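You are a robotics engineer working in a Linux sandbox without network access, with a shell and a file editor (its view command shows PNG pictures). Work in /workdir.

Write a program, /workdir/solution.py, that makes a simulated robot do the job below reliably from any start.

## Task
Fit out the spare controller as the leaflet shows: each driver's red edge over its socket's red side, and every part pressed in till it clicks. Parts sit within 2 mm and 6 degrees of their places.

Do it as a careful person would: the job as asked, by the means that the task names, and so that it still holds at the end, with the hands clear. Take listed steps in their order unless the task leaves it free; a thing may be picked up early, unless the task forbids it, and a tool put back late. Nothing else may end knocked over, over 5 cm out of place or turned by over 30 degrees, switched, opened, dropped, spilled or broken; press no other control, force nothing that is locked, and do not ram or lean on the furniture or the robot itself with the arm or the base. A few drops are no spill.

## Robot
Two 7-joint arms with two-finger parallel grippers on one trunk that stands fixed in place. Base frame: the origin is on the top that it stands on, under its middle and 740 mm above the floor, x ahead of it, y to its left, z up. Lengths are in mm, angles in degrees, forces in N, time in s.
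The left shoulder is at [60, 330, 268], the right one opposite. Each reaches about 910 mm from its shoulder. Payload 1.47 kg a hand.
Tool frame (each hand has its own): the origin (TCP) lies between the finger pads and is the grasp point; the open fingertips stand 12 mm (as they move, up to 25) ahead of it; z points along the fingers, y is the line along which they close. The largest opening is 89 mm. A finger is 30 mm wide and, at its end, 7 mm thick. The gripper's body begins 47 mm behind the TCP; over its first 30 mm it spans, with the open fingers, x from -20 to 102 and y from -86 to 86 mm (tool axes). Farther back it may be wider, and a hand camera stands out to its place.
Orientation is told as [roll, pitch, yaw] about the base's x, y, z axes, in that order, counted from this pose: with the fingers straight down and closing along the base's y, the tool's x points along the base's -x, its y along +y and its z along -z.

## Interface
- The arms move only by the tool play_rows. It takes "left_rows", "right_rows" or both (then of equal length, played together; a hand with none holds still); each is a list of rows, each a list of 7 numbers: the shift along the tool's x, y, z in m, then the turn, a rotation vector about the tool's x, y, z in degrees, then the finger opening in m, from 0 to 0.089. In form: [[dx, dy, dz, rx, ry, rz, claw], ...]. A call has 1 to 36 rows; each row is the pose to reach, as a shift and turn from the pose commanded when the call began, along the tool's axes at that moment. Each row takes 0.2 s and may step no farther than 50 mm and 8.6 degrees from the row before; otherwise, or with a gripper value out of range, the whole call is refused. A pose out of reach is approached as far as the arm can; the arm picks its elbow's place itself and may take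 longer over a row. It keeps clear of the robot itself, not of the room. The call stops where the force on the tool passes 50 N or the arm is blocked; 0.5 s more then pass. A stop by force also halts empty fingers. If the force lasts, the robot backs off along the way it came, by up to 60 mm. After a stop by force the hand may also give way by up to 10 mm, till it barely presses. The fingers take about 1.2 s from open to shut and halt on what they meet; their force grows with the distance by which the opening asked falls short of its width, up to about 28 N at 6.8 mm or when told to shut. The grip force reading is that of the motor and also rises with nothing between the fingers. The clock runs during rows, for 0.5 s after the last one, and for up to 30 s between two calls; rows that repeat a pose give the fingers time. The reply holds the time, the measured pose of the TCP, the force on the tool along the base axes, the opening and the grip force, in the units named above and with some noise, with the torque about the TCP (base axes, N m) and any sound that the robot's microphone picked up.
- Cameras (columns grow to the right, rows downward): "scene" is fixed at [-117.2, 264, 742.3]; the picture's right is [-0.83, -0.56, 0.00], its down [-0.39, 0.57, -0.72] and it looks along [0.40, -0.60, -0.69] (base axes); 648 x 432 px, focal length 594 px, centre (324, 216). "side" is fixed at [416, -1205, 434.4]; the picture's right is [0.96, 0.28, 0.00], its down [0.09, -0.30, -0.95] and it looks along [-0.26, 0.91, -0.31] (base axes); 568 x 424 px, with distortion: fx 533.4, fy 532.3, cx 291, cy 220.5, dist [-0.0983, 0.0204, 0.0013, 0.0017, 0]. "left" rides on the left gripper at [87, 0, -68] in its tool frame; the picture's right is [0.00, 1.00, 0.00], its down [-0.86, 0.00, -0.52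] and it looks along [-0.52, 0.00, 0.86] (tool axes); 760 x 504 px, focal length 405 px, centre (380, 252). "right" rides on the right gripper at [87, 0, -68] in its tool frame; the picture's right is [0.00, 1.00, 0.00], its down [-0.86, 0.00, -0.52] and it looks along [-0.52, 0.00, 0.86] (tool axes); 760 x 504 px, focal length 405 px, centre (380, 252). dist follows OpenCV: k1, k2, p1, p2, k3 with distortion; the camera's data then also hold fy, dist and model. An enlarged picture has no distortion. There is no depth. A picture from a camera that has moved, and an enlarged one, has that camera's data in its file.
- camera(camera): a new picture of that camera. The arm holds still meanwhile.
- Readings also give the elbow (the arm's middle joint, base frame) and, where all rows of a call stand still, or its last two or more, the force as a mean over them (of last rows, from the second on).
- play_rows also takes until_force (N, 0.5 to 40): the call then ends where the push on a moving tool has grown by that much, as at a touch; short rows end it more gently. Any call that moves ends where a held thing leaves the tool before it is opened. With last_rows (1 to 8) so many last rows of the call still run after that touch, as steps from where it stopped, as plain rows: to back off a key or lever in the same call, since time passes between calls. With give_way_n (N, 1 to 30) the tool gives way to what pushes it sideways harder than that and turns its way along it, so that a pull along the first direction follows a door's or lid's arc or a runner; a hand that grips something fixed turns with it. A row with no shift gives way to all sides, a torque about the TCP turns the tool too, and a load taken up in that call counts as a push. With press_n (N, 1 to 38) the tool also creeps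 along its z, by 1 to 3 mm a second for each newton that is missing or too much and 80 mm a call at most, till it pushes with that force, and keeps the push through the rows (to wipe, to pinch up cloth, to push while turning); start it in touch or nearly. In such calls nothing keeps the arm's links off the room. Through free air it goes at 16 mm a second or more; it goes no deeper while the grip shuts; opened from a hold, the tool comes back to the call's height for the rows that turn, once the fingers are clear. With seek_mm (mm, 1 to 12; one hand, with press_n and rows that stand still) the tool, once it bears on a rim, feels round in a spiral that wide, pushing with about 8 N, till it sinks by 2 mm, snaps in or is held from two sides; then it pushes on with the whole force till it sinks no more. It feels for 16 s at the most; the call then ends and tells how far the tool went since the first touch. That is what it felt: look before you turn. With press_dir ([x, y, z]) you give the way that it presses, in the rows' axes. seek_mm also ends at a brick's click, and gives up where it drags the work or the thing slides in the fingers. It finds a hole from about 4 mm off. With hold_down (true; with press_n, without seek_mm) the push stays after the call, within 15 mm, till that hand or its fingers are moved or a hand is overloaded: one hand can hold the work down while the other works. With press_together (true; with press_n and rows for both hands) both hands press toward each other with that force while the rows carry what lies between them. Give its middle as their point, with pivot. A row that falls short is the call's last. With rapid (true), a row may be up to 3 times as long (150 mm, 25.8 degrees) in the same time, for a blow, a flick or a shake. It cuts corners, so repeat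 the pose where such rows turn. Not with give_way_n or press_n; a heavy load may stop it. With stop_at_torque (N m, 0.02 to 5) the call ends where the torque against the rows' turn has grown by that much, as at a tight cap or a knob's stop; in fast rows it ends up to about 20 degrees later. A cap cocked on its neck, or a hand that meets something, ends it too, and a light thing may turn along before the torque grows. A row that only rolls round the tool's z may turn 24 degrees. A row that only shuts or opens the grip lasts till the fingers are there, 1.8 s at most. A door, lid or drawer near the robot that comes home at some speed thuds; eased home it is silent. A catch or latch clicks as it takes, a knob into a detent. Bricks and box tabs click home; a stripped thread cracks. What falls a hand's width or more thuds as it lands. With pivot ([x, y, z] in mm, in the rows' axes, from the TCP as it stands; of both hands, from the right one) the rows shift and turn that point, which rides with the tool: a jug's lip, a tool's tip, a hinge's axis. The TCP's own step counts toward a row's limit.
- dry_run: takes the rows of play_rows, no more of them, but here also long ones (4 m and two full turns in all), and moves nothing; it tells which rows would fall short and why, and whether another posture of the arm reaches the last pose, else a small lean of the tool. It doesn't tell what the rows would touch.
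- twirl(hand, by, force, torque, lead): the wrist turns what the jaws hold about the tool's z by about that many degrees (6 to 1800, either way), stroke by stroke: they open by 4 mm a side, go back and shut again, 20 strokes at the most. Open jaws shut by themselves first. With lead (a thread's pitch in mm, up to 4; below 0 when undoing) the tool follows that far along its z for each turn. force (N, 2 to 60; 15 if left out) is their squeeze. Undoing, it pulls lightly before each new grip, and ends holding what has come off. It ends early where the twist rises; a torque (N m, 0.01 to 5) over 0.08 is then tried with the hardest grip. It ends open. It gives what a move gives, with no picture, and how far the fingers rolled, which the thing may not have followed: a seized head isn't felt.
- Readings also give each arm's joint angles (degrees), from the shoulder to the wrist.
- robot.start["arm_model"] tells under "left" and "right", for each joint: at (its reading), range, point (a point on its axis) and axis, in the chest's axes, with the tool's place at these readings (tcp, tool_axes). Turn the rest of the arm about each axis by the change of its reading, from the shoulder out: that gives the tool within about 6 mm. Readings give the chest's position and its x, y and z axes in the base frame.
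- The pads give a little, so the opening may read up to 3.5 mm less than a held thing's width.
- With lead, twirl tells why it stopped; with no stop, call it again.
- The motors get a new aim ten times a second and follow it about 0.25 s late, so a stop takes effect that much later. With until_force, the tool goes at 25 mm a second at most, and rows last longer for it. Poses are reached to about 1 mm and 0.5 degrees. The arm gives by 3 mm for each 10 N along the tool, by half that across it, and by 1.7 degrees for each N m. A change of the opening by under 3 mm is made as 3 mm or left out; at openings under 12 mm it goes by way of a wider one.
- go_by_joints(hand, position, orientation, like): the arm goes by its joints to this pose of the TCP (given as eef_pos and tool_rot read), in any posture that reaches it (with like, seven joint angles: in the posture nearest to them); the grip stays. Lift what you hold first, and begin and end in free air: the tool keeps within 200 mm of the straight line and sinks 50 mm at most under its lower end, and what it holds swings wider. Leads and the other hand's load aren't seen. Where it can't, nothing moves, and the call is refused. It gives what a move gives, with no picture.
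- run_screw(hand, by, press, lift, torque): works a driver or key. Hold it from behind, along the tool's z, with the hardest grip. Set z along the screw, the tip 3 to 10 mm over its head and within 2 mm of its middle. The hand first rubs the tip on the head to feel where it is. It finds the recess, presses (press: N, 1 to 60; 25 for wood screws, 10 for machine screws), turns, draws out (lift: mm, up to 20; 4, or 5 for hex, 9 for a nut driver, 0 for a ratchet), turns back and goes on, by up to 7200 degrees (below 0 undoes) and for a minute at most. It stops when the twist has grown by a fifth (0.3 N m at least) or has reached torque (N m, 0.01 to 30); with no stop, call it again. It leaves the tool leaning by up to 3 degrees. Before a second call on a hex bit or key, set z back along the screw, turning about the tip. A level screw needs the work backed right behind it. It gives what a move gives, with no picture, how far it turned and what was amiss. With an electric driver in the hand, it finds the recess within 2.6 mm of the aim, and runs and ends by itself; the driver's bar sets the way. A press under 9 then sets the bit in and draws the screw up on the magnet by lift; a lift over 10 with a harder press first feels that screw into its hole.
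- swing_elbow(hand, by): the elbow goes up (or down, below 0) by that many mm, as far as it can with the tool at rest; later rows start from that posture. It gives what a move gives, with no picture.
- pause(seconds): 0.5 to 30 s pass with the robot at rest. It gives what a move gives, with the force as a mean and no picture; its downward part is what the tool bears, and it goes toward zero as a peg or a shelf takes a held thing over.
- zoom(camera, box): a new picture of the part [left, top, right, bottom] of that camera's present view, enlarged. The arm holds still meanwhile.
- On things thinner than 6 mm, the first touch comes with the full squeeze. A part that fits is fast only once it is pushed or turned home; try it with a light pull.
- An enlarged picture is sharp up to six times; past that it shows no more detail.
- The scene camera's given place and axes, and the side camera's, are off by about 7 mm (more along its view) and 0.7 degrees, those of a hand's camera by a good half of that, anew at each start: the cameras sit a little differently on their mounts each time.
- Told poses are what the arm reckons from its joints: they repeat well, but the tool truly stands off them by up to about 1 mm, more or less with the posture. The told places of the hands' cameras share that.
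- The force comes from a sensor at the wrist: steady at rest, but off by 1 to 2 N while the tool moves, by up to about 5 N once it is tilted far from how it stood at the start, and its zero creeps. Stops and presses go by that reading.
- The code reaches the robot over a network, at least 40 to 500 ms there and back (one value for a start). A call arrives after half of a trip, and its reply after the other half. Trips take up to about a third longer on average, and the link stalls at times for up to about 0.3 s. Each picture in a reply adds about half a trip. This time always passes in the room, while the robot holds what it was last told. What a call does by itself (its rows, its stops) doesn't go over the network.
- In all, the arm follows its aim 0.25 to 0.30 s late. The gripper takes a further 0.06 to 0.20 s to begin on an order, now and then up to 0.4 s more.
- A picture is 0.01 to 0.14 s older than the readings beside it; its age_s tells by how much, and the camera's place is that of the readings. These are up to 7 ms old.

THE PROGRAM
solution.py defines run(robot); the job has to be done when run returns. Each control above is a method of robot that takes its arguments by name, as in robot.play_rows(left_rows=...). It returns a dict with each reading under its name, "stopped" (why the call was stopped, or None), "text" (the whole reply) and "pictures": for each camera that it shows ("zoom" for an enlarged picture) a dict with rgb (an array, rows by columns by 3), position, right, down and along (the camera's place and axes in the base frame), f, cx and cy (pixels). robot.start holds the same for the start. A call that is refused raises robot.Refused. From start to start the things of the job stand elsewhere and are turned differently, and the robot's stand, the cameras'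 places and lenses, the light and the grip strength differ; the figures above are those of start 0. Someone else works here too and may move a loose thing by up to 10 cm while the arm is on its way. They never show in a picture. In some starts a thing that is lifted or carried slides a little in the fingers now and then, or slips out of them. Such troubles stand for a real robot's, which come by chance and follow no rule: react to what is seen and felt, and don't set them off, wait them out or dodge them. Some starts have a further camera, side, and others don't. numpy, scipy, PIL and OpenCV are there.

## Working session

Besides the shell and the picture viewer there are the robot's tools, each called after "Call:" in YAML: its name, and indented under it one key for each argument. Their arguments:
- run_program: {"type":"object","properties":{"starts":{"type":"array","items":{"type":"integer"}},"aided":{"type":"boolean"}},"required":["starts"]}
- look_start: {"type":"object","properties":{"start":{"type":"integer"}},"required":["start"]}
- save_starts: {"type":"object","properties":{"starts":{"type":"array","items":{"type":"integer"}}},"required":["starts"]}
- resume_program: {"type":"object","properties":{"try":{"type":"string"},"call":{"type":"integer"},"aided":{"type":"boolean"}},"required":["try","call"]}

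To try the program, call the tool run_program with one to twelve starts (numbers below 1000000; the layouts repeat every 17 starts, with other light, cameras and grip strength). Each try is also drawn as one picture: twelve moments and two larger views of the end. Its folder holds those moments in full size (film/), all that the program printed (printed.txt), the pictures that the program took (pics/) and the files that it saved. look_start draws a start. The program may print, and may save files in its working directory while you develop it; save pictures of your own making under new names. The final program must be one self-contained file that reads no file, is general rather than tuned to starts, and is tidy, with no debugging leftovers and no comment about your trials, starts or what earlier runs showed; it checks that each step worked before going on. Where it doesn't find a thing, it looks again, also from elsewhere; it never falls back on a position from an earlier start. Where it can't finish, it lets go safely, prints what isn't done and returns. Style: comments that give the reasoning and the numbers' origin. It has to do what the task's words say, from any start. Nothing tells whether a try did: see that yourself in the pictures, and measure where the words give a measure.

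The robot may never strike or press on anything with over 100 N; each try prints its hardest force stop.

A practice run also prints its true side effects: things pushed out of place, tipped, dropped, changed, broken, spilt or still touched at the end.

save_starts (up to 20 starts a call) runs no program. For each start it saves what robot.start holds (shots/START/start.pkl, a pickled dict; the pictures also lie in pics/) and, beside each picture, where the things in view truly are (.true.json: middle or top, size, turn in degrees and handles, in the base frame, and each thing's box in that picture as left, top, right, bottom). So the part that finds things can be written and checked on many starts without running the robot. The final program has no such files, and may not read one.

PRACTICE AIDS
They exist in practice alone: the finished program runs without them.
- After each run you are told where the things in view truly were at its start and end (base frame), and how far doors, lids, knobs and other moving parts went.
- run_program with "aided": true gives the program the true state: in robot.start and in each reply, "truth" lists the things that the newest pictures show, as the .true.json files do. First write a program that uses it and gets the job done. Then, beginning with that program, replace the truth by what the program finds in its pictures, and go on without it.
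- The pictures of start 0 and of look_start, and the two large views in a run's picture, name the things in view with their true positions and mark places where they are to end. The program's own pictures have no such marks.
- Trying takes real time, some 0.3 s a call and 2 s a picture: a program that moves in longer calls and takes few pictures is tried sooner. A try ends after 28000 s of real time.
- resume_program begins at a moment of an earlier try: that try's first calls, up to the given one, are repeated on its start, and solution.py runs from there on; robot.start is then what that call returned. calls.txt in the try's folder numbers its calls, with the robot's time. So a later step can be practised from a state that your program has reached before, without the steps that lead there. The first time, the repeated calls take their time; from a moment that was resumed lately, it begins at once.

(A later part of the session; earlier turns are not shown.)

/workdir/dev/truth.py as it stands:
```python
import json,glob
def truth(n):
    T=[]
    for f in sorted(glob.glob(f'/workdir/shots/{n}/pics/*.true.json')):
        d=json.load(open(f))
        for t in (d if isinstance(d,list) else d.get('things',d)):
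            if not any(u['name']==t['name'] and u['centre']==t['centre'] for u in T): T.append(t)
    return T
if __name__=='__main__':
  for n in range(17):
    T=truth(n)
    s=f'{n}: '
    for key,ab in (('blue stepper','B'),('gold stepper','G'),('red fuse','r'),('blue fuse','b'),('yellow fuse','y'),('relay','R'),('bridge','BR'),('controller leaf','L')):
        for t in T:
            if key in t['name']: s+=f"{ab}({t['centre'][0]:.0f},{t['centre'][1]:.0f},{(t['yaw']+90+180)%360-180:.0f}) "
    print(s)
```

```bash
cd /workdir && cat src/30_fitting.py src/60_search.py src/62_fallen.py
```

```text
# ---------------------------------------------------------------- pictures and model fitting

class View:
    """A picture of the hand's camera, which stands at `place` (x right, y down, z along the view)."""

    def __init__(self, picture, place):
        self.rgb = np.ascontiguousarray(picture["rgb"][..., :3])
        self.f = float(picture["f"])
        # Pixel centres lie at whole numbers here, at halves in the camera's data.
        self.centre = np.array([picture["cx"], picture["cy"]], float) - 0.5
        if np.any(picture.get("dist", 0)):
            told, ideal = (np.array([[self.f, 0, self.centre[0]], [0, fy, self.centre[1]], [0, 0, 1]])
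                           for fy in (picture.get("fy", self.f), self.f))
            self.rgb = cv2.undistort(self.rgb, told, np.array(picture["dist"], float), None, ideal)
        self.size = np.array(self.rgb.shape[1::-1])
        self.smooth = cv2.GaussianBlur(self.rgb.astype(np.float32), (0, 0), 0.8)
        self.place = place

    @property
    def eye(self):
        return self.place[:3, 3]

    def project(self, points):
        local = (np.asarray(points, float) - self.eye) @ self.place[:3, :3]
        return local[..., :2] / np.maximum(local[..., 2:], 1.0) * self.f + self.centre

    def scale(self, points):
        """Pixels to the mm at these points."""
        return self.f / np.maximum((np.asarray(points, float) - self.eye) @ self.place[:3, 2], 1.0)

    def rays(self, pixels):
        flat = (np.asarray(pixels, float) - self.centre) / self.f
        rays = np.concatenate([flat, np.ones(flat.shape[:-1] + (1,))], -1) @ self.place[:3, :3].T
        return rays / np.linalg.norm(rays, axis=-1, keepdims=True)

    def on_level(self, pixels, z):
        rays = self.rays(pixels)
        return self.eye + rays * (z - self.eye[2]) / np.minimum(rays[..., 2:], -1e-3)

    def inside(self, pixels, margin=0):
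        return np.all((pixels >= margin) & (pixels <= self.size - 1 - margin), axis=-1)

    def colours(self, pixels):
        flat = pixels.reshape(len(pixels), -1, 2).astype(np.float32)
        found = cv2.remap(self.smooth, flat, None, cv2.INTER_LINEAR, borderMode=cv2.BORDER_REPLICATE)
        return found.reshape(pixels.shape[:-1] + (3,))


class Edges:
    """The edge samples of a shape that a view should show, with the colour step expected at each.

    `around` lists (shape, pose) of things that may hide it or lie behind it."""

    def __init__(self, view, shape, place, around=()):
        points = apply(place, shape.points)
        pixels = view.project(points)
        along = view.project(points + shape.tangents @ place[:3, :3].T * 0.1) - pixels
        length = np.linalg.norm(along, axis=1)
        scale = view.scale(points)
        index = np.flatnonzero(view.inside(pixels, 4) & (length > 0.03 * scale))
        normals = along[index, ::-1] * [-1, 1] / length[index, None]
        distance = np.linalg.norm(points[index] - view.eye, axis=1)
        sides = [self._beside(view, pixels[index] + normals * s * 0.04 * scale[index, None], shape, place, around)
                 for s in (-1, 1)]
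        (far_a, colour_a), (far_b, colour_b) = sides
        step = np.where((np.isfinite(far_a) & np.isfinite(far_b))[:, None], colour_b - colour_a, np.nan)
        strength = np.linalg.norm(step, axis=1)
        keep = (np.abs(np.minimum(far_a, far_b) - distance) < 0.35) & ~(strength < 15)
        self.index, self.normals = index[keep], normals[keep]
        self.points = shape.seen_from(apply(inverse(place), view.eye), self.index)
        self.pixels, self.scale = view.project(apply(place, self.points)), scale[self.index]
        self.reach = shape.half[self.index] * length[self.index] * 10
        # A step between two faces of one paint has no sure sign, nor has one to an unknown ground.
        hue_a, hue_b = (c / np.linalg.norm(c, axis=1, keepdims=True) for c in (colour_a, colour_b))
        ratio = np.abs(np.log(colour_a.sum(1) / colour_b.sum(1)))
        sure = np.isfinite(strength) & ((np.linalg.norm(hue_a - hue_b, axis=1) > 0.2) | (ratio > 0.7))
        self.sure = sure[keep]
        self.step = np.where(sure[:, None], step / np.maximum(strength, 1)[:, None], 0)[keep]

    @staticmethod
    def _beside(view, pixels, shape, place, around):
        rays = view.rays(pixels)
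        far, colour = np.full(len(rays), np.inf), np.ones((len(rays), 3))
        for other, at in [(shape, place), *around]:
            distance, first, normal = other.cast(at, view.eye, rays)
            shade = SIDE_SHADE + (1 - SIDE_SHADE) * np.abs(normal[:, 2:])
            nearer = distance < far
            far[nearer], colour[nearer] = distance[nearer], (other.colours[first] * shade)[nearer]
        return far, colour

    def response(self, change, level):
        """How much like the expected edge a colour change is, from 0 to 1.

        It counts relative to the brightness, so that edges between dark faces count too."""
        extra = (slice(None),) + (None,) * (change.ndim - 2)
        signed = np.maximum((change * self.step[extra]).sum(-1), 0)
        size = np.where(self.sure[extra], signed, np.linalg.norm(change, axis=-1)) / (level + 40)
        return size / (size + 0.15)

    def match(self, view, within):
        """The nearest good edge along each normal within so many mm: offsets in pixels, and weights."""
        span = np.maximum(within * self.scale, 1.5)
        half = int(np.ceil(span.max())) + 2
        offsets = np.arange(-half - 1, half + 2.0)
        along = self.normals[:, ::-1] * [1, -1] * self.reach[:, None]
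        line = self.pixels[:, None] + offsets[:, None] * self.normals[:, None]
        profile = np.mean([view.colours(line + along[:, None] * s) for s in (-0.7, -0.35, 0, 0.35, 0.7)], axis=0)
        change = profile[:, 2:] - profile[:, :-2]
        response = self.response(change, profile[:, 1:-1].mean(-1))
        slope = np.linalg.norm(change, axis=-1)
        offsets = offsets[2:-2]
        peak = (slope[:, 1:-1] >= slope[:, 2:]) & (slope[:, 1:-1] > slope[:, :-2])
        worth = response[:, 1:-1] * peak * np.exp(-(offsets / span[:, None]) ** 2) * (np.abs(offsets) <= span[:, None])
        best = worth.argmax(1)
        each = np.arange(len(best))
        before, top, after = (slope[each, best + k] for k in range(3))
        fraction = 0.5 * (before - after) / np.minimum(before - 2 * top + after, -1e-6)
        weight = np.where(worth[each, best] > 0.1, response[each, best + 1], 0)
        return offsets[best] + np.clip(fraction, -0.5, 0.5), weight


def misfit(view, edges, points, offsets):
    """Distances in mm from the projected samples to the edges found."""
    moved = ((view.project(points) - edges.pixels) * edges.normals).sum(1)
    return (moved - offsets) / edges.scale


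def support(views, shape, place, around=()):
    """Share of the expected edges that the views show where they should be."""
    total = count = 0
    for view in views:
        edges = Edges(view, shape, place, around)
        if len(edges.index):
            offsets, weight = edges.match(view, 0.4)
            slack = np.maximum(0.25 * edges.scale, 1.0)
            total += (np.minimum(weight / 0.5, 1) * np.exp(-(offsets / slack) ** 2)).sum()
            count += len(weight)
    return total / max(count, 20)


def refine(views, shape, place, spread, axes=np.eye(3), around=(), steps=(1.0, 0.6, 0.4, 0.3), expected=None):
    """Fit a pose to the edges in the views.

    `spread` is how far it may lie from `expected` (the first guess if left out), as three shifts
    and three turns along `axes`; `steps` are the shrinking search widths in mm."""
    expected = place if expected is None else expected
    frame = pose(apply(expected, shape.middle), axes)
    local = inverse(frame) @ expected
    spread = np.asarray(spread, float)
    offset = inverse(frame) @ place @ inverse(local)
    six = np.r_[offset[:3, 3], turn_of(offset)]
    for within in steps:
        place = frame @ nudge(six) @ local
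        found = []
        for view in views:
            edges = Edges(view, shape, place, around)
            if len(edges.index):
                found.append((view, edges, *edges.match(view, within)))
        if not found:
            break
        weight = np.concatenate([item[3] for item in found])

        def errors(six):
            at = frame @ nudge(six) @ local
            return np.concatenate([misfit(view, edges, apply(at, edges.points), offsets)
                                   for view, edges, offsets, _ in found])

        for _ in range(4):
            error = errors(six)
            slopes = np.array([(errors(six + d) - error) / 0.01 for d in np.eye(6) * 0.01]).T
            # Samples along one edge err together, so each counts as good to 0.3 mm only.
            trust = weight / (1 + (error / (0.25 * within)) ** 2) / 0.3 ** 2
            six = six - np.linalg.solve(slopes.T @ (slopes * trust[:, None]) + np.diag(spread ** -2),
                                        slopes.T @ (trust * error) + six / spread ** 2)
    return frame @ nudge(six) @ local


def sweep(view, shape, guesses, radius, grain, directions, around=(), keep=5):
    """Slide each guessed pose by up to `radius` mm along two directions, in steps of `grain`; the best results."""
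    scale = view.scale(apply(guesses[0], shape.middle))
    shrink = min(1.0, 1 / (grain * scale))
    small = cv2.resize(view.rgb, None, fx=shrink, fy=shrink, interpolation=cv2.INTER_AREA).astype(np.float32)
    small = cv2.GaussianBlur(small, (0, 0), 0.9)
    across, down = (cv2.Sobel(small, -1, *d, ksize=1) for d in ((1, 0), (0, 1)))
    half = int(np.ceil(radius * scale * shrink))
    stack = np.pad(np.dstack([across, down, small.mean(-1)]), ((half + 2,) * 2, (half + 2,) * 2, (0, 0)))
    windows = np.lib.stride_tricks.sliding_window_view(stack, (2 * half + 1,) * 2, axis=(0, 1))
    results = []
    for guess in guesses:
        edges = Edges(view, shape, guess, around)
        if len(edges.index) < 15:
            continue
        columns, rows = np.clip(np.round((edges.pixels + 0.5) * shrink - 0.5), 0, np.array(small.shape[1::-1]) - 1).astype(int).T + 2
        patch = np.moveaxis(windows[rows, columns], 1, -1)
        normals = edges.normals.astype(np.float32)[:, None, None]
        change = patch[..., :3] * normals[..., :1] + patch[..., 3:6] * normals[..., 1:]
        score = edges.response(change, patch[..., 6]).mean(0).astype(np.float32)
        middle = apply(guess, shape.middle)
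        slopes = (view.project(middle + directions) - view.project(middle)).T
        for row, column in np.argwhere((score == cv2.dilate(score, np.ones((5, 5)))) & (score > 0.9 * score.max())):
            amounts = np.linalg.lstsq(slopes, (np.array([column, row]) - half) / shrink, rcond=None)[0]
            results.append((score[row, column], shifted(guess, amounts @ directions)))
    results.sort(key=lambda result: -result[0])
    return [place for _, place in results[:keep]]


def locate(view, shape, guesses, radius, spread, axes=np.eye(3), around=()):
    """The best fit within `radius` mm of the guesses, along the first two of `axes`: pose and support."""
    best = guesses[0], 0.0
    grain = max(0.3, radius / 14)
    for start in sweep(view, shape, guesses, radius, grain, axes.T[:2], around):
        place = refine([view], shape, start, spread, axes, around, steps=np.geomspace(2.5 * grain, 0.3, 6))
        best = max(best, (place, support([view], shape, place, around)), key=lambda result: result[1])
    return best


# ---------------------------------------------------------------- finding things

WORK_AREA = (20, -760), (540, -10)  # the table within the right arm's reach, as corners in x and y
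# The first lookout shows nearly all of it; the others show its ends, and things from another side.
LOOKOUTS = [upright(*place) for place in ((385, -380, 265), (350, -540, 220), (350, -210, 220), (440, -380, 290))]
# Hue (degrees), saturation and greatest brightness of each paint, with the table balanced to a white of 1.
COLOURS = {"blue": ((200, 245), (0.45, 1), 9), "gold": ((31, 46), (0.6, 1), 9), "yellow": ((44, 62), (0.55, 1), 9),
           "orange": ((17, 31), (0.62, 1), 9), "red": ((-12, 12), (0.5, 1), 9), "green": ((115, 175), (0.25, 1), 0.75),
           "black": ((-180, 180), (0, 0.18), 0.38), "glare": ((-180, 180), (0, 0.18), 0.58)}
ALIKE = {"black": ("finger", "hole", "grey"), "glare": ("black", "finger", "hole", "grey"), "yellow": ("gold", "brass"),
         "gold": ("orange", "yellow", "brass"), "orange": ("gold", "brass")}


def on_table(view, level):
    """Where each pixel's ray meets a level, and whether that is in the work area."""
    rows, columns = np.indices(view.rgb.shape[:2])
    points = view.on_level(np.dstack([columns, rows]), level)
    return points, np.all((points[..., :2] > WORK_AREA[0]) & (points[..., :2] < WORK_AREA[1]), axis=-1)


def table_colour(view):
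    colours = view.smooth[on_table(view, 0)[1]]
    return np.median(colours[colours.sum(1) > 0.6 * np.median(colours.sum(1))], axis=0)


def explained(view, known, paints):
    """Where the known things show one of these paints, give or take a mm."""
    mask = np.zeros(view.rgb.shape[:2], np.uint8)
    boxes = [(corners, paint) for shape, place in known for corners, paint in zip(apply(place, shape.box_corners), shape.paints)]
    for corners, paint in sorted(boxes, key=lambda box: box[0][:, 2].max()):  # higher ones hide lower ones
        outline = cv2.convexHull(np.clip(view.project(corners), -9999, 9999).astype(np.int32))
        cv2.fillConvexPoly(mask, outline, int(paint in paints))
        if paint in paints:
            cv2.polylines(mask, [outline], True, 1, int(min(3 + 2 * view.scale(corners).min(), 30)))
    return mask


def patches(view, white, paint, level, least, known=()):
    """Patches of a paint of at least so many mm2, largest first, each as the corners of its outline on a level.

    `white` is the table's colour; what the `known` things show of that paint is left out."""
    points, mask = on_table(view, level)
    across = np.median(view.scale(points))
    colours = (cv2.GaussianBlur(view.smooth, (0, 0), 0.3 + 0.15 * across) / white).astype(np.float32)
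    hue, saturation, value = cv2.split(cv2.cvtColor(colours, cv2.COLOR_RGB2HSV))
    hues, (palest, fullest), brightest = COLOURS[paint]
    mask &= np.abs(wrap(hue - np.mean(hues))) <= np.ptp(hues) / 2
    mask = (mask & (saturation >= palest) & (saturation <= fullest) & (value < brightest)).astype(np.uint8)
    mask &= ~explained(view, known, [paint, *ALIKE.get(paint, ())])
    if paint in RELAY.shades:  # gaps and shadows are as dark, but narrow
        mask = cv2.morphologyEx(mask, cv2.MORPH_OPEN, np.ones((int(max(3, 2.5 * across)),) * 2))
    gaps = np.ones((int(max(4, 2.2 * across)),) * 2)  # as wide as those between a heat sink's fins
    count, labels = cv2.connectedComponents(cv2.morphologyEx(mask, cv2.MORPH_CLOSE, gaps))
    areas = np.bincount(labels.ravel(), view.scale(points).ravel() ** -2.0, count)
    order = sorted(np.flatnonzero(areas[1:] > least) + 1, key=lambda label: -areas[label])
    return [cv2.convexHull(points[labels == label][:, :2].astype(np.float32))[:, 0] for label in order]


def rectangle(outline, size):
    """The rectangle round an outline that is most like `size` (x, y), even with a corner hidden: middle, yaw, misfit."""
    fits = []
    for yaw in range(-90, 90):
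        axes = turn(z=yaw)[:2, :2]
        low, high = (outline @ axes).min(0), (outline @ axes).max(0)
        fits.append((axes @ (low + high) / 2, yaw, np.abs(high - low - size).sum()))
    return min(fits, key=lambda fit: fit[2])


def covers(shape, place, points, margin):
    """Whether any of the points lies within so many mm of a thing's outline on the table."""
    local = apply(inverse(place), points)[..., :2]
    return np.any(np.all((local > shape.corners[0, :2] - margin) & (local < shape.corners[-1, :2] + margin), axis=-1))


def board_guesses(view, white):
    """The circuit board is the largest green patch; its middle is 28 mm behind the sockets.

    Shade and the bridge eat into the patch, so its heading comes from the sockets' edges, not from its outline."""
    coarse = Shape([b for b in board_boxes() if b[2] != "hole"], spacing=3.0)
    for outline in patches(view, white, "green", BOARD_LEVEL - 8.5, 2000)[:1]:
        middle = cv2.minAreaRect(outline)[0]
        guesses = [pose([*middle, BOARD_LEVEL], turn(z=yaw)) @ pose([28, 0, 0]) for yaw in range(0, 360, 3)]
        for rough in sweep(view, coarse, guesses, 40, 1.8, np.eye(3)[:2], keep=4):
            yield [rough @ pose(rotation=turn(z=off)) for off in (-3, -1.5, 0, 1.5, 3)]


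def part_guesses(view, white, kind):
    """For each patch that could be such a part, the poses in which it might stand there."""
    if kind is BRIDGE:
        # The fan may split its orange top in two.
        for pair in itertools.combinations_with_replacement(patches(view, white, "orange", kind.level + 24.8, 600), 2):
            middle, yaw, misfit = rectangle(np.vstack(pair), (42, 184))
            if misfit < 35:
                yield [pose([*middle, kind.level], turn(z=yaw + off)) for off in (-3, -1.5, 0, 1.5, 3)]
        return
    rise = 0.6 * kind.top
    for shade in kind.shades:
        for outline in patches(view, white, shade, kind.level + rise, 150 if kind is RELAY else 25):
            middle, sides, _ = cv2.minAreaRect(outline)
            if max(sides) < (70 if kind is RELAY else 45) and min(sides) > (10 if kind is RELAY else 2):
                yield [pose([*middle, kind.level], turn(z=yaw)) for yaw in np.arange(-90, kind.period - 90, 10)]


def red_way_round(views, kind, place):
    """A driver's edges are alike either way round; of the two poses, the one whose red edge lies where red is seen."""
    shape = kind.shape
    strips = shape.box_corners[shape.paints == "red"]
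    shares = np.random.default_rng(0).uniform(0.15, 0.85, (60, 1, 3))

    def redness(place):
        points, total = apply(place, (strips[:, 0] + shares * (strips[:, -1] - strips[:, 0])).reshape(-1, 3)), 0.0
        for view in views:
            pixels = view.project(points)
            red, green, blue = view.colours(pixels).T + 1
            showing = shape.paints[shape.cast(place, view.eye, view.rays(pixels))[1]] == "red"
            total += showing @ ((red - 1.6 * np.maximum(green, blue)) / (red + green + blue))  # red 0.45, grey -0.2
        return total

    return max(place, place @ pose(rotation=turn(z=180)), key=redness) if kind.period == 360 else place


def find_held(view, shape, expected, fingers, radius):
    """Pose and support of a part between flat pads, where it can only slide along x and z and turn about y.

    A heat sink fits nearly as well one fin further on, so each half mm is tried, and the nearer of equals wins."""
    axes, fits = fingers[1][:3, :3], []
    for depths in ([0], [1.2, -1.2, 2.4, -2.4, 4, 6]):  # the others only if it isn't found at the expected depth
        for x, z in itertools.product(np.arange(-radius, radius + 0.1, 0.5), depths):
            place = refine([view], shape, shifted(expected, axes @ [x, 0, z]), [1.5, 0.05, 1.5, 0.1, 0.5, 0.1], axes,
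                           [fingers], (0.6, 0.4, 0.3))
            fits.append((place, support([view], shape, place, [fingers])))
        best = max(fits, key=lambda fit: fit[1] - 0.01 * gap(fit[0], expected)[0])
        if best[1] > 0.55:
            break
    return best


# ---------------------------------------------------------------- a fallen part, lying any way up

QUARTER_TURNS = Rotation.create_group("O").as_matrix()  # the 24 ways to lay a box square
FAN = np.array([turn(z=angle)[:2, 0] for angle in range(0, 360, 15)])


def stray_spots(view, white, kind, known):
    """The middles of the patches of a part's paint and size that the known things don't explain."""
    least = {BRIDGE: 300, RELAY: 120}.get(kind, 20)
    outlines = [outline for shade in kind.shades for outline in patches(view, white, shade, 12, least, known)]
    outlines = [outline for outline in outlines if outline[:, 0].mean() < 450]  # beyond are the leaflet's pictures
    if kind is BRIDGE:
        outlines += [np.vstack(pair) for pair in itertools.combinations(outlines, 2)]  # the fan may split it
    size = np.ptp(kind.shape.corners, axis=0).max()
    return [np.array([*middle, 12]) for middle, sides, _ in map(cv2.minAreaRect, outlines)
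            if size - 110 < max(sides) < size + 45]


def crossing(views, outlines, level):
    """The point nearest to the rays through the middles of the outlines that the views show on a level."""
    middles = [(outline @ FAN.T).max(0) @ FAN * 2 / len(FAN) for outline in outlines]
    rays = [np.r_[middle, level] - view.eye for view, middle in zip(views, middles)]
    across = [np.eye(3) - np.outer(ray, ray) / (ray @ ray) for ray in rays]
    return np.linalg.solve(sum(across), sum(a @ view.eye for a, view in zip(across, views)))


def fit_outlines(views, outlines, level, corners):
    """Poses in which some corners cast the outlines that the views show on a level, best first.

    Outlines are compared by how far they reach in each of 24 directions; a few misfits hardly count."""
    reaches = [(outline @ FAN.T).max(0) for outline in outlines]
    own_middle, middle = (corners.min(0) + corners.max(0)) / 2, crossing(views, outlines, level)

    def errors(rotations, at):
        points = (corners - own_middle) @ np.swapaxes(rotations, -1, -2) + at
        cast = [view.eye + (points - view.eye) * (level - view.eye[2]) / (points[..., 2:] - view.eye[2]) for view in views]
        return np.concatenate([(c[..., :2] @ FAN.T).max(-2) - reach for c, reach in zip(cast, reaches)], axis=-1)

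    tries = Rotation.random(3000, random_state=0).as_matrix()
    fits = []
    for start in tries[np.argsort(np.abs(errors(tries, middle)).sum(1))[:24]]:
        fit = least_squares(lambda six: errors(turn(*six[3:]) @ start, middle + six[:3]), np.zeros(6), loss="cauchy",
                            f_scale=0.7, x_scale=[1, 1, 1, 5, 5, 5], max_nfev=30)
        fits.append((fit.cost, pose(middle + fit.x[:3], turn(*fit.x[3:]) @ start) @ pose(-own_middle)))
    return [place for _, place in sorted(fits, key=lambda fit: fit[0])]


def fit_flat(views, kind, middle):
    """The best few poses near a point for each side up: one view gives a part's place across, the next its depth."""
    shape, (radius, step) = kind.shape, (28, 3) if kind is BRIDGE else (11, 8)
    slump = 12 if kind.period == 360 else 0  # a driver on its side lies head down, on its rim and its heat sink
    sides = [turn(), turn(x=180), turn(y=90 + slump), turn(x=90 + slump), turn(y=-90 - slump), turn(x=-90 - slump)]
    ray = middle - views[0].eye
    ways = np.array([way / np.linalg.norm(way) for way in (ray, np.cross(ray, middle - views[1].eye))])
    places = []
    for side in sides[:3 if kind is BRIDGE else 6 if slump else 4]:  # the others are the same again, or on end
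        yaws = range(0, kind.period if abs(side[2, 2]) > 0.5 else 360, step)
        guesses = [pose(middle, turn(z=yaw) @ side) @ pose(-shape.middle) for yaw in yaws]
        for guess in sweep(views[0], shape, guesses, radius, radius / 14, np.eye(3)[:2], keep=5):
            places += sweep(views[1], shape, [guess], radius / 2, radius / 14, ways, keep=1)
    return places


def seen_well(views, shape, place, around):
    """Mean support, each view allowed its own small error in the camera's place."""
    return np.mean([support([view], shape, refine([view], shape, place, [0.5] * 3 + [0.3] * 3, around=around,
                                                  steps=(0.8, 0.4)), around) for view in views])


def brass_seen(views, white, shape, place):
    """From -1 to 1: whether the views show brass where a part so placed would show its brass legs."""
    legs = shape.box_corners[shape.paints == "brass"]
    if len(legs) == 0:
        return 0.0
    points = apply(place, (legs + legs.mean(1, keepdims=True)).reshape(-1, 3) / 2)
    votes = []
    for view in views:
        pixels = view.project(points)
        first = shape.cast(place, view.eye, view.rays(pixels))[1]
        red, green, blue = (view.colours(pixels) / white).T
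        votes.append((shape.paints[first] == "brass") * np.where((blue < 0.6 * red) & (green > 0.5 * red), 1, -1))
    return np.mean(votes)


def find_lying(views, white, kind, spot, known):
    """Pose and support of a part near `spot`: its colour gives the rough pose, its edges the fine one."""
    shape, size = kind.shape, np.ptp(kind.shape.corners, axis=0).max()
    corners = shape.box_corners[shape.paints == kind.paint].reshape(-1, 3)
    middle, guesses = pose((corners.min(0) + corners.max(0)) / 2), []

    def square_turns(place):
        """Outlines leave open which side is which."""
        return [place @ middle @ pose(rotation=quarter) @ inverse(middle) for quarter in QUARTER_TURNS]

    for shade, pieces in itertools.product(kind.shades, (1, 2) if kind is BRIDGE else (1,)):  # the fan may split it
        found = [[outline for outline in patches(view, white, shade, spot[2], 12, known)
                  if np.linalg.norm(outline - spot[:2], axis=1).min() < 0.6 * size + 8] for view in views]
        seeing = [(view, np.vstack(some[:pieces])) for view, some in zip(views, found) if some]
        if len(seeing) < 2:
            continue
        seeing = *zip(*seeing), spot[2]
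        outlined = fit_outlines(*seeing, corners)
        for guess in fit_flat(views, kind, crossing(*seeing)) + square_turns(outlined[0]) + outlined:
            if all(gap(guess, other)[1] > 12 or gap(guess, other)[0] > 4 for other in guesses):
                guesses.append(guess)
    spread = np.array([3, 3, 3, 12, 12, 12])

    def beyond_edges(place):
        """Legs have few edges, but they alone tell a block's ends apart; and nothing reaches into the table."""
        return 0.2 * brass_seen(views, white, shape, place) - (apply(place, shape.box_corners)[..., 2].min() < -3)

    # The best fit is tried again in every square turn, and a heat sink's fin further on; if poor, also shaken.
    chance = np.random.default_rng(0)
    fits = [(-np.inf, None, 0.0)]
    for shake in (0, 0.5, 0.8, 0.8, None) if guesses else ():
        places = [refine(views, shape, guess, spread, steps=(2.5, 1.8, 1.3, 0.9)) for guess in guesses]
        for place in sorted(places, key=lambda place: -support(views, shape, place) - beyond_edges(place))[:4]:
            place = refine(views, shape, place, spread, around=known, steps=(1.2, 0.8, 0.6, 0.5))
            score = seen_well(views, shape, place, known)
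            fits.append((score + beyond_edges(place), place, score))
        _, best, score = max(fits, key=lambda fit: fit[0])
        if shake is None or (shake and not 0.25 < score < 0.65):
            break
        guesses = square_turns(best) + [best @ pose(way * by) for way in np.eye(3) for by in (-5.5, -2.8, 2.8, 5.5)]
        guesses = [place @ middle @ nudge(chance.normal(0, spread) * shake) @ inverse(middle) for place in guesses]
    _, best, score = max(fits, key=lambda fit: fit[0])
    return (red_way_round(views, kind, best), score) if score else (None, 0.0)
```

```bash
cd /workdir && cat dev/make.py dev/build.py dev/sab2.py; python3 dev/sum.py runs/037_start51 | cut -c1-1500; ls runs/037_start51
```

```text
import sys; sys.path.insert(0,'/workdir/dev')
from build import source
s=source()
if len(sys.argv)>1:
    s+=open('/workdir/dev/logwrap.py').read()+''.join(open(f).read() for f in sys.argv[1:])
else: s=s.rstrip()+'\n'
open('/workdir/solution.py','w').write(s)
compile(s,'solution.py','exec')
import glob,sys,types
def source(upto='99'):
    return ''.join(open(f).read() for f in sorted(glob.glob('/workdir/src/[0-9]*.py')) if f.split('/')[-1][:2]<=upto)
# deliberate drops on the way to the board: DROP = {part index: count}; ONLY = parts to fit
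_ins=Job.insert
def _insert(j,part):
    i=j.parts.index(part); h=j.hand
    if DROP.get(i,0)>0:
        DROP[i]-=1
        rng=np.random.default_rng(int(abs(h.robot.start['pictures']['scene']['position'][0])*100)+i)
        target=j.goal(part)@pose([0,0,part.kind.legs+12])@inverse(j.held); level=h.safe_level(h.aim)
        a,b=raised(h.aim,level),raised(target,level)
        h.move(a,stride=20)
        n=int(max(gap(a,b)[0]/20,gap(a,b)[1]/7))+1; k=rng.integers(max(1,n//4),n+1)
        rows=h.rows([between(a,b,min(s/n,1)) for s in range(1,k+3)])
        for r in rows[max(k-2,0):]: r[6]=(h.holding+5)/1000
        log('SABOTAGE',part.name)
        h.read(h.robot.play_rows(right_rows=rows)); h.aim=h.pose
        h.move(h.aim)
    return _ins(j,part)
Job.insert=_insert
def experiment(robot):
    rng=np.random.default_rng(int(abs(robot.start['pictures']['scene']['position'][1])*100))
    DROP.update({int(rng.integers(0,5)):1,int(rng.integers(5,8)):1,int(rng.choice([8,8,9])):1})
    log('DROPS',DROP); _run(robot)
DROP={}
== 037_start51 All ten parts are pressed home.
|blue X#1 S s0.68 e0.83 s0.93 P *27 s-0.0 |blue Y#71 *17 e-0.0 s0.05 |blue Z#100 *17 e0.35 s0.03 |gold E1#129 s0.79 e1.08 s0.87 P *26 s-0.0 |gold E2#173 *16 e0.27 s0.02 |red 10 A#204 ![insert it slipped out of the fingers #214] ![fit it slipped out of the fingers #214] L(-1°,0.00) HUNT#226 L(110°,0.76) FETCH#241 ![fit the fingers did not close on it #249] L(87°,0.87) FETCH#263 ![fit the fingers find no room round it #263] L(87°,0.86) FETCH#276 down ![fit the fingers find no room round it #291] L(87°,0.86) FETCH#304 J J J J J J J J J J J J J J J J J ![fit it is out of reach #358] L(87°,0.86) FETCH#371 J J J J J J down L(85°,0.82) TURN_UP#411 J J *8 e0.01 s0.15 |blue 15 A#445 *12 e-0.2 s0.00 |yellow 20 A#477 ![insert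 it slipped out of the fingers #488] ![fit it slipped out of the fingers #488] L(88°,0.84) FETCH#502 J J J J J J J J J J J J J J J ![fit it is out of reach #590] L(88°,0.88) FETCH#603 J J J J J J J J J J J J J J J J J J J ![fit it is out of reach #677] L(87°,0.87) FETCH#690 J J J J J J J J J J J J J J J J J J J ![fit it is out of reach #746] L(87°,0.87) FETCH#759 J J J J J J J J J J J J J J J J J ![fit it is out of reach #803] L(87°,0.87) FETCH#816 ![fit the fingers did not close on it #824] L(87°,0.87) FETCH#840 down L(86°,0.87) TURN_UP#869 J J s2.93 e2.57 s2.87 P J *14 s-0.5 |relay#924 *15 e0.03 s-0.4 |bridge#956 *12 e-0.6 s-0.0
calls.txt
film
film.png
fits.pkl
log.txt
lying.pkl
pics
printed.txt
solution.py
states.pkl
```

```bash
cd /workdir && cat dev/lg.sh; cat dev/trace.py | head -80; sh dev/lg.sh runs/037_start51/log.txt 226 305 170 | grep -v "dry_run" | head -70
```

```text
# sh dev/lg.sh log.txt FROM TO [width]: compact log between two call numbers
awk -v a=$2 -v b=$3 '/^#[0-9]+ /{n=substr($1,2)+0} n>=a&&n<=b' $1 | sed -E "s/ T=\[[^]]*\]//; s/ g=[-0-9.]*//; s/ t=[0-9.]*//; s/ stop=None//; s/\{'right_rows': '([0-9]+)x\.\.\[[^]]*\]'/{\1/; s/\[?\"right joints allow[^\"]*\",? ?\]?//; s/play_rows //; s/right hand would fall short: //; s/every row is in reach/ok/; s/ +/ /g; s/\(right hand\): the force on the tool changed by as much as was asked; the commanded.*/TOUCH/; s/go_by_joints \{[^}]*\}/JOINTS/" | cut -c1-${4:-170}
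import traceback as _tb
_shots=[]
def _fmt(a):
    if isinstance(a,Part): return a.name
    if isinstance(a,Kind): return a.name
    if isinstance(a,np.ndarray) and a.shape==(4,4): return f'{a[:3,3]}{turn_of(a)}'
    if isinstance(a,(View,Shape,list)): return type(a).__name__
    if isinstance(a,float): return f'{a:.2f}'
    return str(a)
def _wrap(cls,name,after=None):
    f=getattr(cls,name)
    def g(self,*a,**k):
        log('>>',name,*map(_fmt,a))
        try: r=f(self,*a,**k)
        except Trouble as e:
            log('<< TROUBLE',name,e); raise
        log('<<',name,_fmt(r),after(self,*a) if after else '')
        return r
    setattr(cls,name,g)
_locate=locate
def locate(view,shape,guesses,radius,*a,**k):
    t=_time.process_time(); p,s=_locate(view,shape,guesses,radius,*a,**k)
    log(f'   locate pic{_spy.npic} n={len(shape.low)} g={len(guesses)} r={radius} -> {_fmt(p)} s={s:.2f} d={p[:3,3]-guesses[0][:3,3]} cpu={_time.process_time()-t:.1f}')
    _shots.append((_spy.npic,view.f,view.centre,view.place,view.size,shape.low,shape.high,shape.paints,shape.radii,p,s))
    return p,s
_find_lying=find_lying
def find_lying(views,white,kind,spot,known):
    t=_time.process_time(); p,s=_find_lying(views,white,kind,spot,known)
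    log(f'   lying pic{_spy.npic} -> {_fmt(p)} tilt={np.degrees(np.arccos(np.clip(p[2,2],-1,1))) if p is not None else -1:.0f} s={s:.2f} cpu={_time.process_time()-t:.1f}')
    if p is not None:
        for v in views: _shots.append((v.n,v.f,v.centre,v.place,v.size,kind.shape.low,kind.shape.high,kind.shape.paints,kind.shape.radii,p,s))
    _lying.append(([(v.n,v.f,v.centre,v.place) for v in views],white,kind.name,spot,[(k.low,k.high,k.paints,k.radii,q) for k,q in known]))
    return p,s
_lying=[]
_find_held=find_held
def find_held(view,shape,expected,fingers,radius):
    p,s=_find_held(view,shape,expected,fingers,radius)
    log(f'   heldfit pic{_spy.npic} s={s:.2f} d={(inverse(expected)@p)[:3,3]}')
    _shots.append((_spy.npic,view.f,view.centre,view.place,view.size,shape.low,shape.high,shape.paints,shape.radii,p,s))
    return p,s
_zoom0=Hand.zoom
def _zoom1(h,*a):
    v=_zoom0(h,*a); v.n=_spy.npic; return v
Hand.zoom=_zoom1
_off=lambda j,p,*a:'off '+_fmt(j.offset(p))
for _n in [n for n in vars(Job) if not n.startswith('_') and n not in ('goal','things','offset','carry_to','identify','search','sight_board','run','scenery','on_table','note_upright','berths','attempt','in_holes','back_off','look_out','approach','find','bring_up','make_way','make_ready')]:
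    _wrap(Job,_n,_off if _n in ('measure','feel','enter') else (lambda j,p,*a:'held '+_fmt(j.held)) if _n=='take' else (lambda j,p,*a:_fmt(p.place)) if _n=='examine' else None)
_wrap(Hand,'calibrate',lambda h:_fmt(h.lens_on_tool))
_states={}
_init=Job.__init__
def _snap(job,n):
    h=job.hand
    _states[n]=_pickle.dumps(dict(job={k:v for k,v in vars(job).items() if k not in('hand','parts','carried')},carried=job.parts.index(job.carried) if getattr(job,'carried',None) else None,hand={k:v for k,v in vars(h).items() if k not in('robot','lens')},
        lens=(h.lens.f,h.lens.centre,h.lens.size),parts=[{k:v for k,v in vars(p).items() if k not in('kind','shape')} for p in job.parts]))
def _init2(job,robot):
    if 'STATE' in globals():
        st=_pickle.loads(STATE); job.parts=[Part(*s) for s in LEAFLET]; job.swerve=0; vars(job).update(st['job'])
        for p,d in zip(job.parts,st['parts']): vars(p).update(d)
        job.carried=None if st['carried'] is None else job.parts[st['carried']]
        h=job.hand=Hand.__new__(Hand); vars(h).update(st['hand']); h.robot=robot
        h.lens=View.__new__(View); h.lens.f,h.lens.centre,h.lens.size=st['lens']
    else: _init(job,robot)
    robot.hook=lambda n:_snap(job,n)
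Job.__init__=_init2
_run=run
def run(robot):
    global _spy
    _spy=Spy(robot)
    try: globals().get('experiment',_run)(_spy)
    except Exception:
        log(_tb.format_exc()); print(_tb.format_exc()[-300:])
    _pickle.dump(_states,open('states.pkl','wb'))
    _pickle.dump(_shots,open('fits.pkl','wb')); _pickle.dump(_lying,open('lying.pkl','wb'))
#226 zoom right
 lying pic226 -> None tilt=-1 s=0.00 cpu=0.2
<< examine None None
>> hunt red fuse in the 10 A holder
#227 dry {3} -> 'ok'
#228 {8} p=[385.0, -380.4, 265.1] r=[0.1, -0.2, -180.0] F=[-0.2, 0.5, -0.6] w=79.9 q=[101, -46, -72, 114, 137, -85, -139] 
#229 {1} p=[384.8, -380.4, 264.8] r=[0.1, -0.2, -179.9] F=[-0.2, 0.5, -0.6] w=0.0 q=[101, -46, -72, 114, 137, -85, -139] 
#230 camera right
>> examine red fuse in the 10 A holder [ 219.44 -298.53 12. ]
#231 {1} p=[384.8, -380.4, 264.7] r=[0.1, -0.2, -179.9] F=[-0.4, 0.4, -0.5] w=80.3 q=[101, -46, -72, 114, 137, -85, -139] 
#232 dry {3} -> "row 2, 3 (row 2: the arm would meet the robot's body; short by 42.0 mm and 2.0 degrees; no clear posture reaches the last pose from here; it does with th
#233 dry {3} -> 'ok'
#234 {9} p=[179.7, -307.0, 110.3] r=[0.1, 0.1, -169.0] F=[-0.1, 0.6, -0.1] w=80.3 q=[82, -50, -41, 170, 143, -58, -117] 
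#235 zoom right
#236 dry {3} -> 'ok'
#237 {5} p=[178.3, -219.8, 109.4] r=[0.0, 0.1, -169.0] F=[-0.4, 0.5, -0.7] w=80.3 q=[100, -29, -41, 160, 154, -46, -109] 
#238 zoom right
#239 dry {3} -> 'ok'
#240 {7} p=[211.0, -386.9, 109.6] r=[-0.1, 0.1, -169.0] F=[-0.5, 0.8, -0.7] w=80.3 q=[68, -59, -57, 166, 129, -67, -136] 
#241 zoom right
 lying pic241 -> [ 230.61 -295.31 20.84][114.87 72.96 -92.68] tilt=110 s=0.76 cpu=5.2
<< examine None [ 230.61 -295.31 20.84][114.87 72.96 -92.68]
<< hunt None 
>> handy red fuse in the 10 A holder
<< handy False 
>> turnable red fuse in the 10 A holder
<< turnable False 
>> fetch red fuse in the 10 A holder
#242 dry {7} -> 'row 6, 7 (row 6: joint 6, 7 at its end (1 is at the shoulder); short by 104.0 mm and 18.0 degrees; another posture of the arm reaches the last pose)'
#243 dry {8} -> "row 2, 3, 7, 8 (row 2: the arm would meet the robot's body; short by 12.0 mm and 47.0 degrees; another posture of the arm reaches the last pose)"
#244 dry {7} -> 'ok'
#245 {21} p=[220.7, -307.3, 91.0] r=[0.0, 0.3, 52.4] F=[-0.4, 0.9, -0.6] w=80.3 q=[45, -19, -29, 159, 165, -38, -23] 
#246 {1} p=[220.7, -307.3, 91.0] r=[0.0, 0.3, 52.5] F=[-0.3, 0.6, -0.6] w=31.8 q=[45, -19, -29, 159, 165, -38, -23] 
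>> take red fuse in the 10 A holder [ 230.61 -295.31 20.84][114.87 72.96 -92.68] [ 220. -307.69 46.2 ][ 79.73 -161.38 -0. ] (3, np.float64(31.57373163167904))
#247 {22, 'until_force': 3} p=[220.4, -307.5, 59.1] r=[0.0, 0.3, 52.5] F=[-0.3, 0.6, -0.4] w=31.8 q=[47, -12, -32, 161, 167, -30, -26] 
#248 {9, 'until_force': 3} p=[220.4, -307.5, 45.5] r=[0.0, 0.3, 52.5] F=[-0.2, 0.9, -0.3] w=31.8 q=[48, -8, -34, 161, 169, -27, -29] 
#249 {1} p=[220.4, -307.5, 45.5] r=[0.0, 0.3, 52.5] F=[0.1, 0.5, -0.7] w=0.0 q=[48, -8, -34, 161, 169, -27, -29] 
<< TROUBLE take the fingers did not close on it
<< TROUBLE fetch the fingers did not close on it
<< TROUBLE fit the fingers did not close on it
>> regain
#250 {1} p=[220.2, -307.5, 45.8] r=[0.0, 0.0, 52.6] F=[0.4, 0.6, -0.2] w=4.1 q=[48, -9, -34, 161, 169, -27, -29] 
#251 {6} p=[220.6, -307.4, 71.2] r=[0.0, 0.0, 52.6] F=[0.0, -0.1, -0.8] w=4.1 q=[46, -15, -31, 160, 166, -33, -25] 
<< regain None 
>> fit red fuse in the 10 A holder
>> examine red fuse in the 10 A holder [ 228.66 -297.32 19.83]
#252 {1} p=[220.6, -307.4, 71.0] r=[0.0, 0.1, 52.6] F=[-0.2, 0.2, -1.1] w=79.9 q=[46, -15, -31, 160, 166, -33, -25] 
#253 dry {3} -> "row 2, 3 (row 2: the arm would meet the robot's body; short by 48.0 mm and 110.0 degrees; no clear posture reaches the last pose from here; it does with 
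#254 dry {3} -> "row 2, 3 (row 2: the arm would meet the robot's body; short by 29.0 mm and 104.0 degrees; another posture of the arm reaches the last pose)"
#255 dry {3} -> 'ok'
#256 {21} p=[213.8, -300.3, 110.1] r=[-0.1, -0.1, -169.2] F=[-0.3, 0.7, -0.7] w=79.9 q=[86, -44, -50, 164, 140, -55, -120] 
#257 zoom right
#258 dry {3} -> 'ok'
#259 {5} p=[187.6, -218.4, 110.3] r=[-0.1, -0.1, -169.3] F=[-0.2, 0.0, -0.9] w=79.9 q=[102, -30, -44, 159, 152, -47, -109] 
#260 zoom right
#261 dry {3} -> 'ok'
#262 {7} p=[219.9, -385.4, 109.6] r=[-0.1, 0.1, -169.2] F=[-0.4, 0.6, -0.6] w=79.9 q=[70, -57, -59, 164, 128, -66, -135] 
#263 zoom right
 lying pic263 -> [ 238.8 -295.94 13.55][ 94.66 44.69 -99.16] tilt=87 s=0.87 cpu=5.8
<< examine None [ 238.8 -295.94 13.55][ 94.66 44.69 -99.16]
>> handy red fuse in the 10 A holder
<< handy False 
>> turnable red fuse in the 10 A holder
<< turnable False 
>> fetch red fuse in the 10 A holder
<< TROUBLE fetch the fingers find no room round it
<< TROUBLE fit the fingers find no room round it
>> regain
#264 {1} p=[220.1, -385.3, 109.7] r=[0.0, 0.1, -169.2] F=[-0.4, 0.6, -0.8] w=85.1 q=[70, -57, -59, 164, 128, -66, -135] 
#265 {5} p=[219.7, -385.4, 134.9] r=[0.0, 0.1, -169.2] F=[-0.1, 0.8, -0.5] w=85.1 q=[69, -59, -54, 162, 133, -71, -137] 
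```

```bash
cd /workdir && cat dev/room.py; cat dev/layouts.py; cat dev/kin.py | head -60
```

```text
"""share of parts lying at random on/near the board that have no grip"""
import sys,time; sys.path.insert(0,'/workdir/dev')
from build import source
exec(source())
np.set_printoptions(precision=1,suppress=True,linewidth=170)
board=pose([277,-405,20]); rng=np.random.default_rng(1)
def scene(k): return [(BOARD,board),(TRAY,board)]+[(kd.shape,board@pose(s)) for kd,_,s in LEAFLET[:k]]
def samples(k,n):
    kind=LEAFLET[k][0]; things=scene(k); rel=Relief(things); out=[]
    raw=Relief(things); raw.heights=cv2.erode(raw.heights,np.ones((3,3)))
    while len(out)<n:
        if 'fuse' in kind.name: R=turn(y=rng.choice([-87,87]))
        elif kind is RELAY: R=[turn(y=90),turn(x=90),turn(x=180)][rng.integers(3)]
        else: R=[turn(x=102),turn(x=-102),turn(y=90),turn(x=180)][rng.integers(4)]
        p=resting(kind.shape,turn(z=rng.uniform(0,360))@R)
        p=shifted(p,[277+rng.uniform(-105,50),-405+rng.uniform(-115,115),0])
        pts=apply(p,kind.shape.points); h=raw.heights[raw.cells(pts)]
        lift=(h-pts[:,2]).max()
        if lift<0.01: lift=0
        elif not 11<lift<13.2: continue
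        out.append(shifted(p,[0,0,lift]))
    return kind,rel,out
if __name__=='__main__':
  for k in (4,6,8):
    kind,rel,ps=samples(k,40); t=time.time(); bad=[]
    for p in ps:
        if not grips_from_above(kind.shape,p,rel): bad.append(apply(inverse(board),apply(p,kind.shape.middle)))
    print(kind.name,len(bad),'of',len(ps),f'{(time.time()-t)/len(ps):.1f}s each',*bad)
"""offline Job with the true layout n"""
import sys; sys.path.insert(0,'/workdir/dev')
from show import *
from truth import truth
def job_of(n):
    j=Job.__new__(Job); j.parts=[Part(*s) for s in LEAFLET]; j.board=pose([277,-305 if n in (0,7,14,16) else -405,20])
    T=truth(n)
    for p in j.parts:
        key=p.kind.name.replace('driver','stepper').replace('fan ','')
        t=next(t for t in T if key in t['name']); T.remove(t)
        p.place=pose([*t['centre'][:2],p.kind.level],turn(z=wrap(t['yaw']+90)))
        if p.kind.loose is not p.kind.shape: p.stand=p.place
    return j
if __name__=='__main__':
    import time
    for n in range(17):
        j=job_of(n); t=time.time()
        bad=[p.kind.name for p in j.parts if not j.handy(p)]
        out=[]
        for i,rot in ((0,turn(x=90)),(5,turn(y=90)),(8,turn(y=90)),(8,turn(x=180)),(0,np.eye(3)),(9,np.eye(3)),(9,turn(y=90)),(9,turn(x=180))):
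            p=j.parts[i]; rest=square_rests(p.kind,pose(rotation=rot),j.board)[0]
            out.append(len(list(j.berths(p,rest))))
        for p in j.parts[:9]: p.home=True
        for rot in (turn(y=90),turn(x=180)):
            p=j.parts[9]; out.append(len(list(j.berths(p,square_rests(p.kind,pose(rotation=rot),j.board)[0]))))
        print(n,bad,out,round(time.time()-t,1))
import pickle, numpy as np
from scipy.spatial.transform import Rotation as Rot
from scipy.optimize import least_squares
S=pickle.load(open('/workdir/shots/0/start.pkl','rb'))
R0=np.diag([-1.,1.,-1.])
def rpy2R(rpy): return Rot.from_euler('xyz',rpy,degrees=True).as_matrix()@R0
def fk(q,side='right',full=False):
    m=S['arm_model'][side]; R=np.eye(3); t=np.zeros(3); pts=[];axs=[]
    for a,p,q0,qq in zip(m['axis'],m['point'],m['at'],q):
        a=np.array(a)/np.linalg.norm(a); p=np.array(p)
        pts.append(R@p+t+[0,0,268]); axs.append(R@a)
        r=Rot.from_rotvec(a*np.radians(qq-q0)).as_matrix()
        t=R@(p-r@p)+t; R=R@r
    P=R@np.array(m['tcp'])+t+[0,0,268]; T=R@np.array(m['tool_axes']).T
    return (P,T,np.array(pts),np.array(axs)) if full else (P,T)
def ik(p,R,q0,fix=None,side='right'):
    rg=np.array(S['arm_model'][side]['range'])
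    def f(q):
        P,T=fk(q,side); e=[*(P-p),*(Rot.from_matrix(T@R.T).as_rotvec()*200)]
        if fix: e.append(q[fix[0]]-fix[1])
        return e
    r=least_squares(f,q0,max_nfev=60)
    return r.x,np.abs(r.fun).max()
if __name__=='__main__':
    np.set_printoptions(precision=0,suppress=True,linewidth=150)
    for r in [220,170,140,111]:
        print('r',r)
        q=np.array([0,-40,0,180,0,40,0.])
        for j5 in range(0,181,15):
            best=None
            for q0 in [q,np.array([0,-30,20,170,j5,-40,170.]),np.array([-40,-80,40,175,j5,60,40.]),np.array([40,-80,-40,175,j5,-60,140.]),np.array([40,-60,-60,175,j5,-60,-140.])]:
                x,e=ik(np.array([60+r,-330,25]),rpy2R([0,0,180]),q0,(4,j5))
                x=(x+180)%360-180; x[3]%=360
                if e<0.1 and x[3]<200:
                    P,T,pts,ax=fk(x,full=True)
                    key=tuple(np.round(x/3))
                    if best is None: best=set()
                    if key in best or x[1]>0: continue
                    best.add(key)
                    print('  ',j5,x,'elbow',pts[3],'wrist',pts[4])
```

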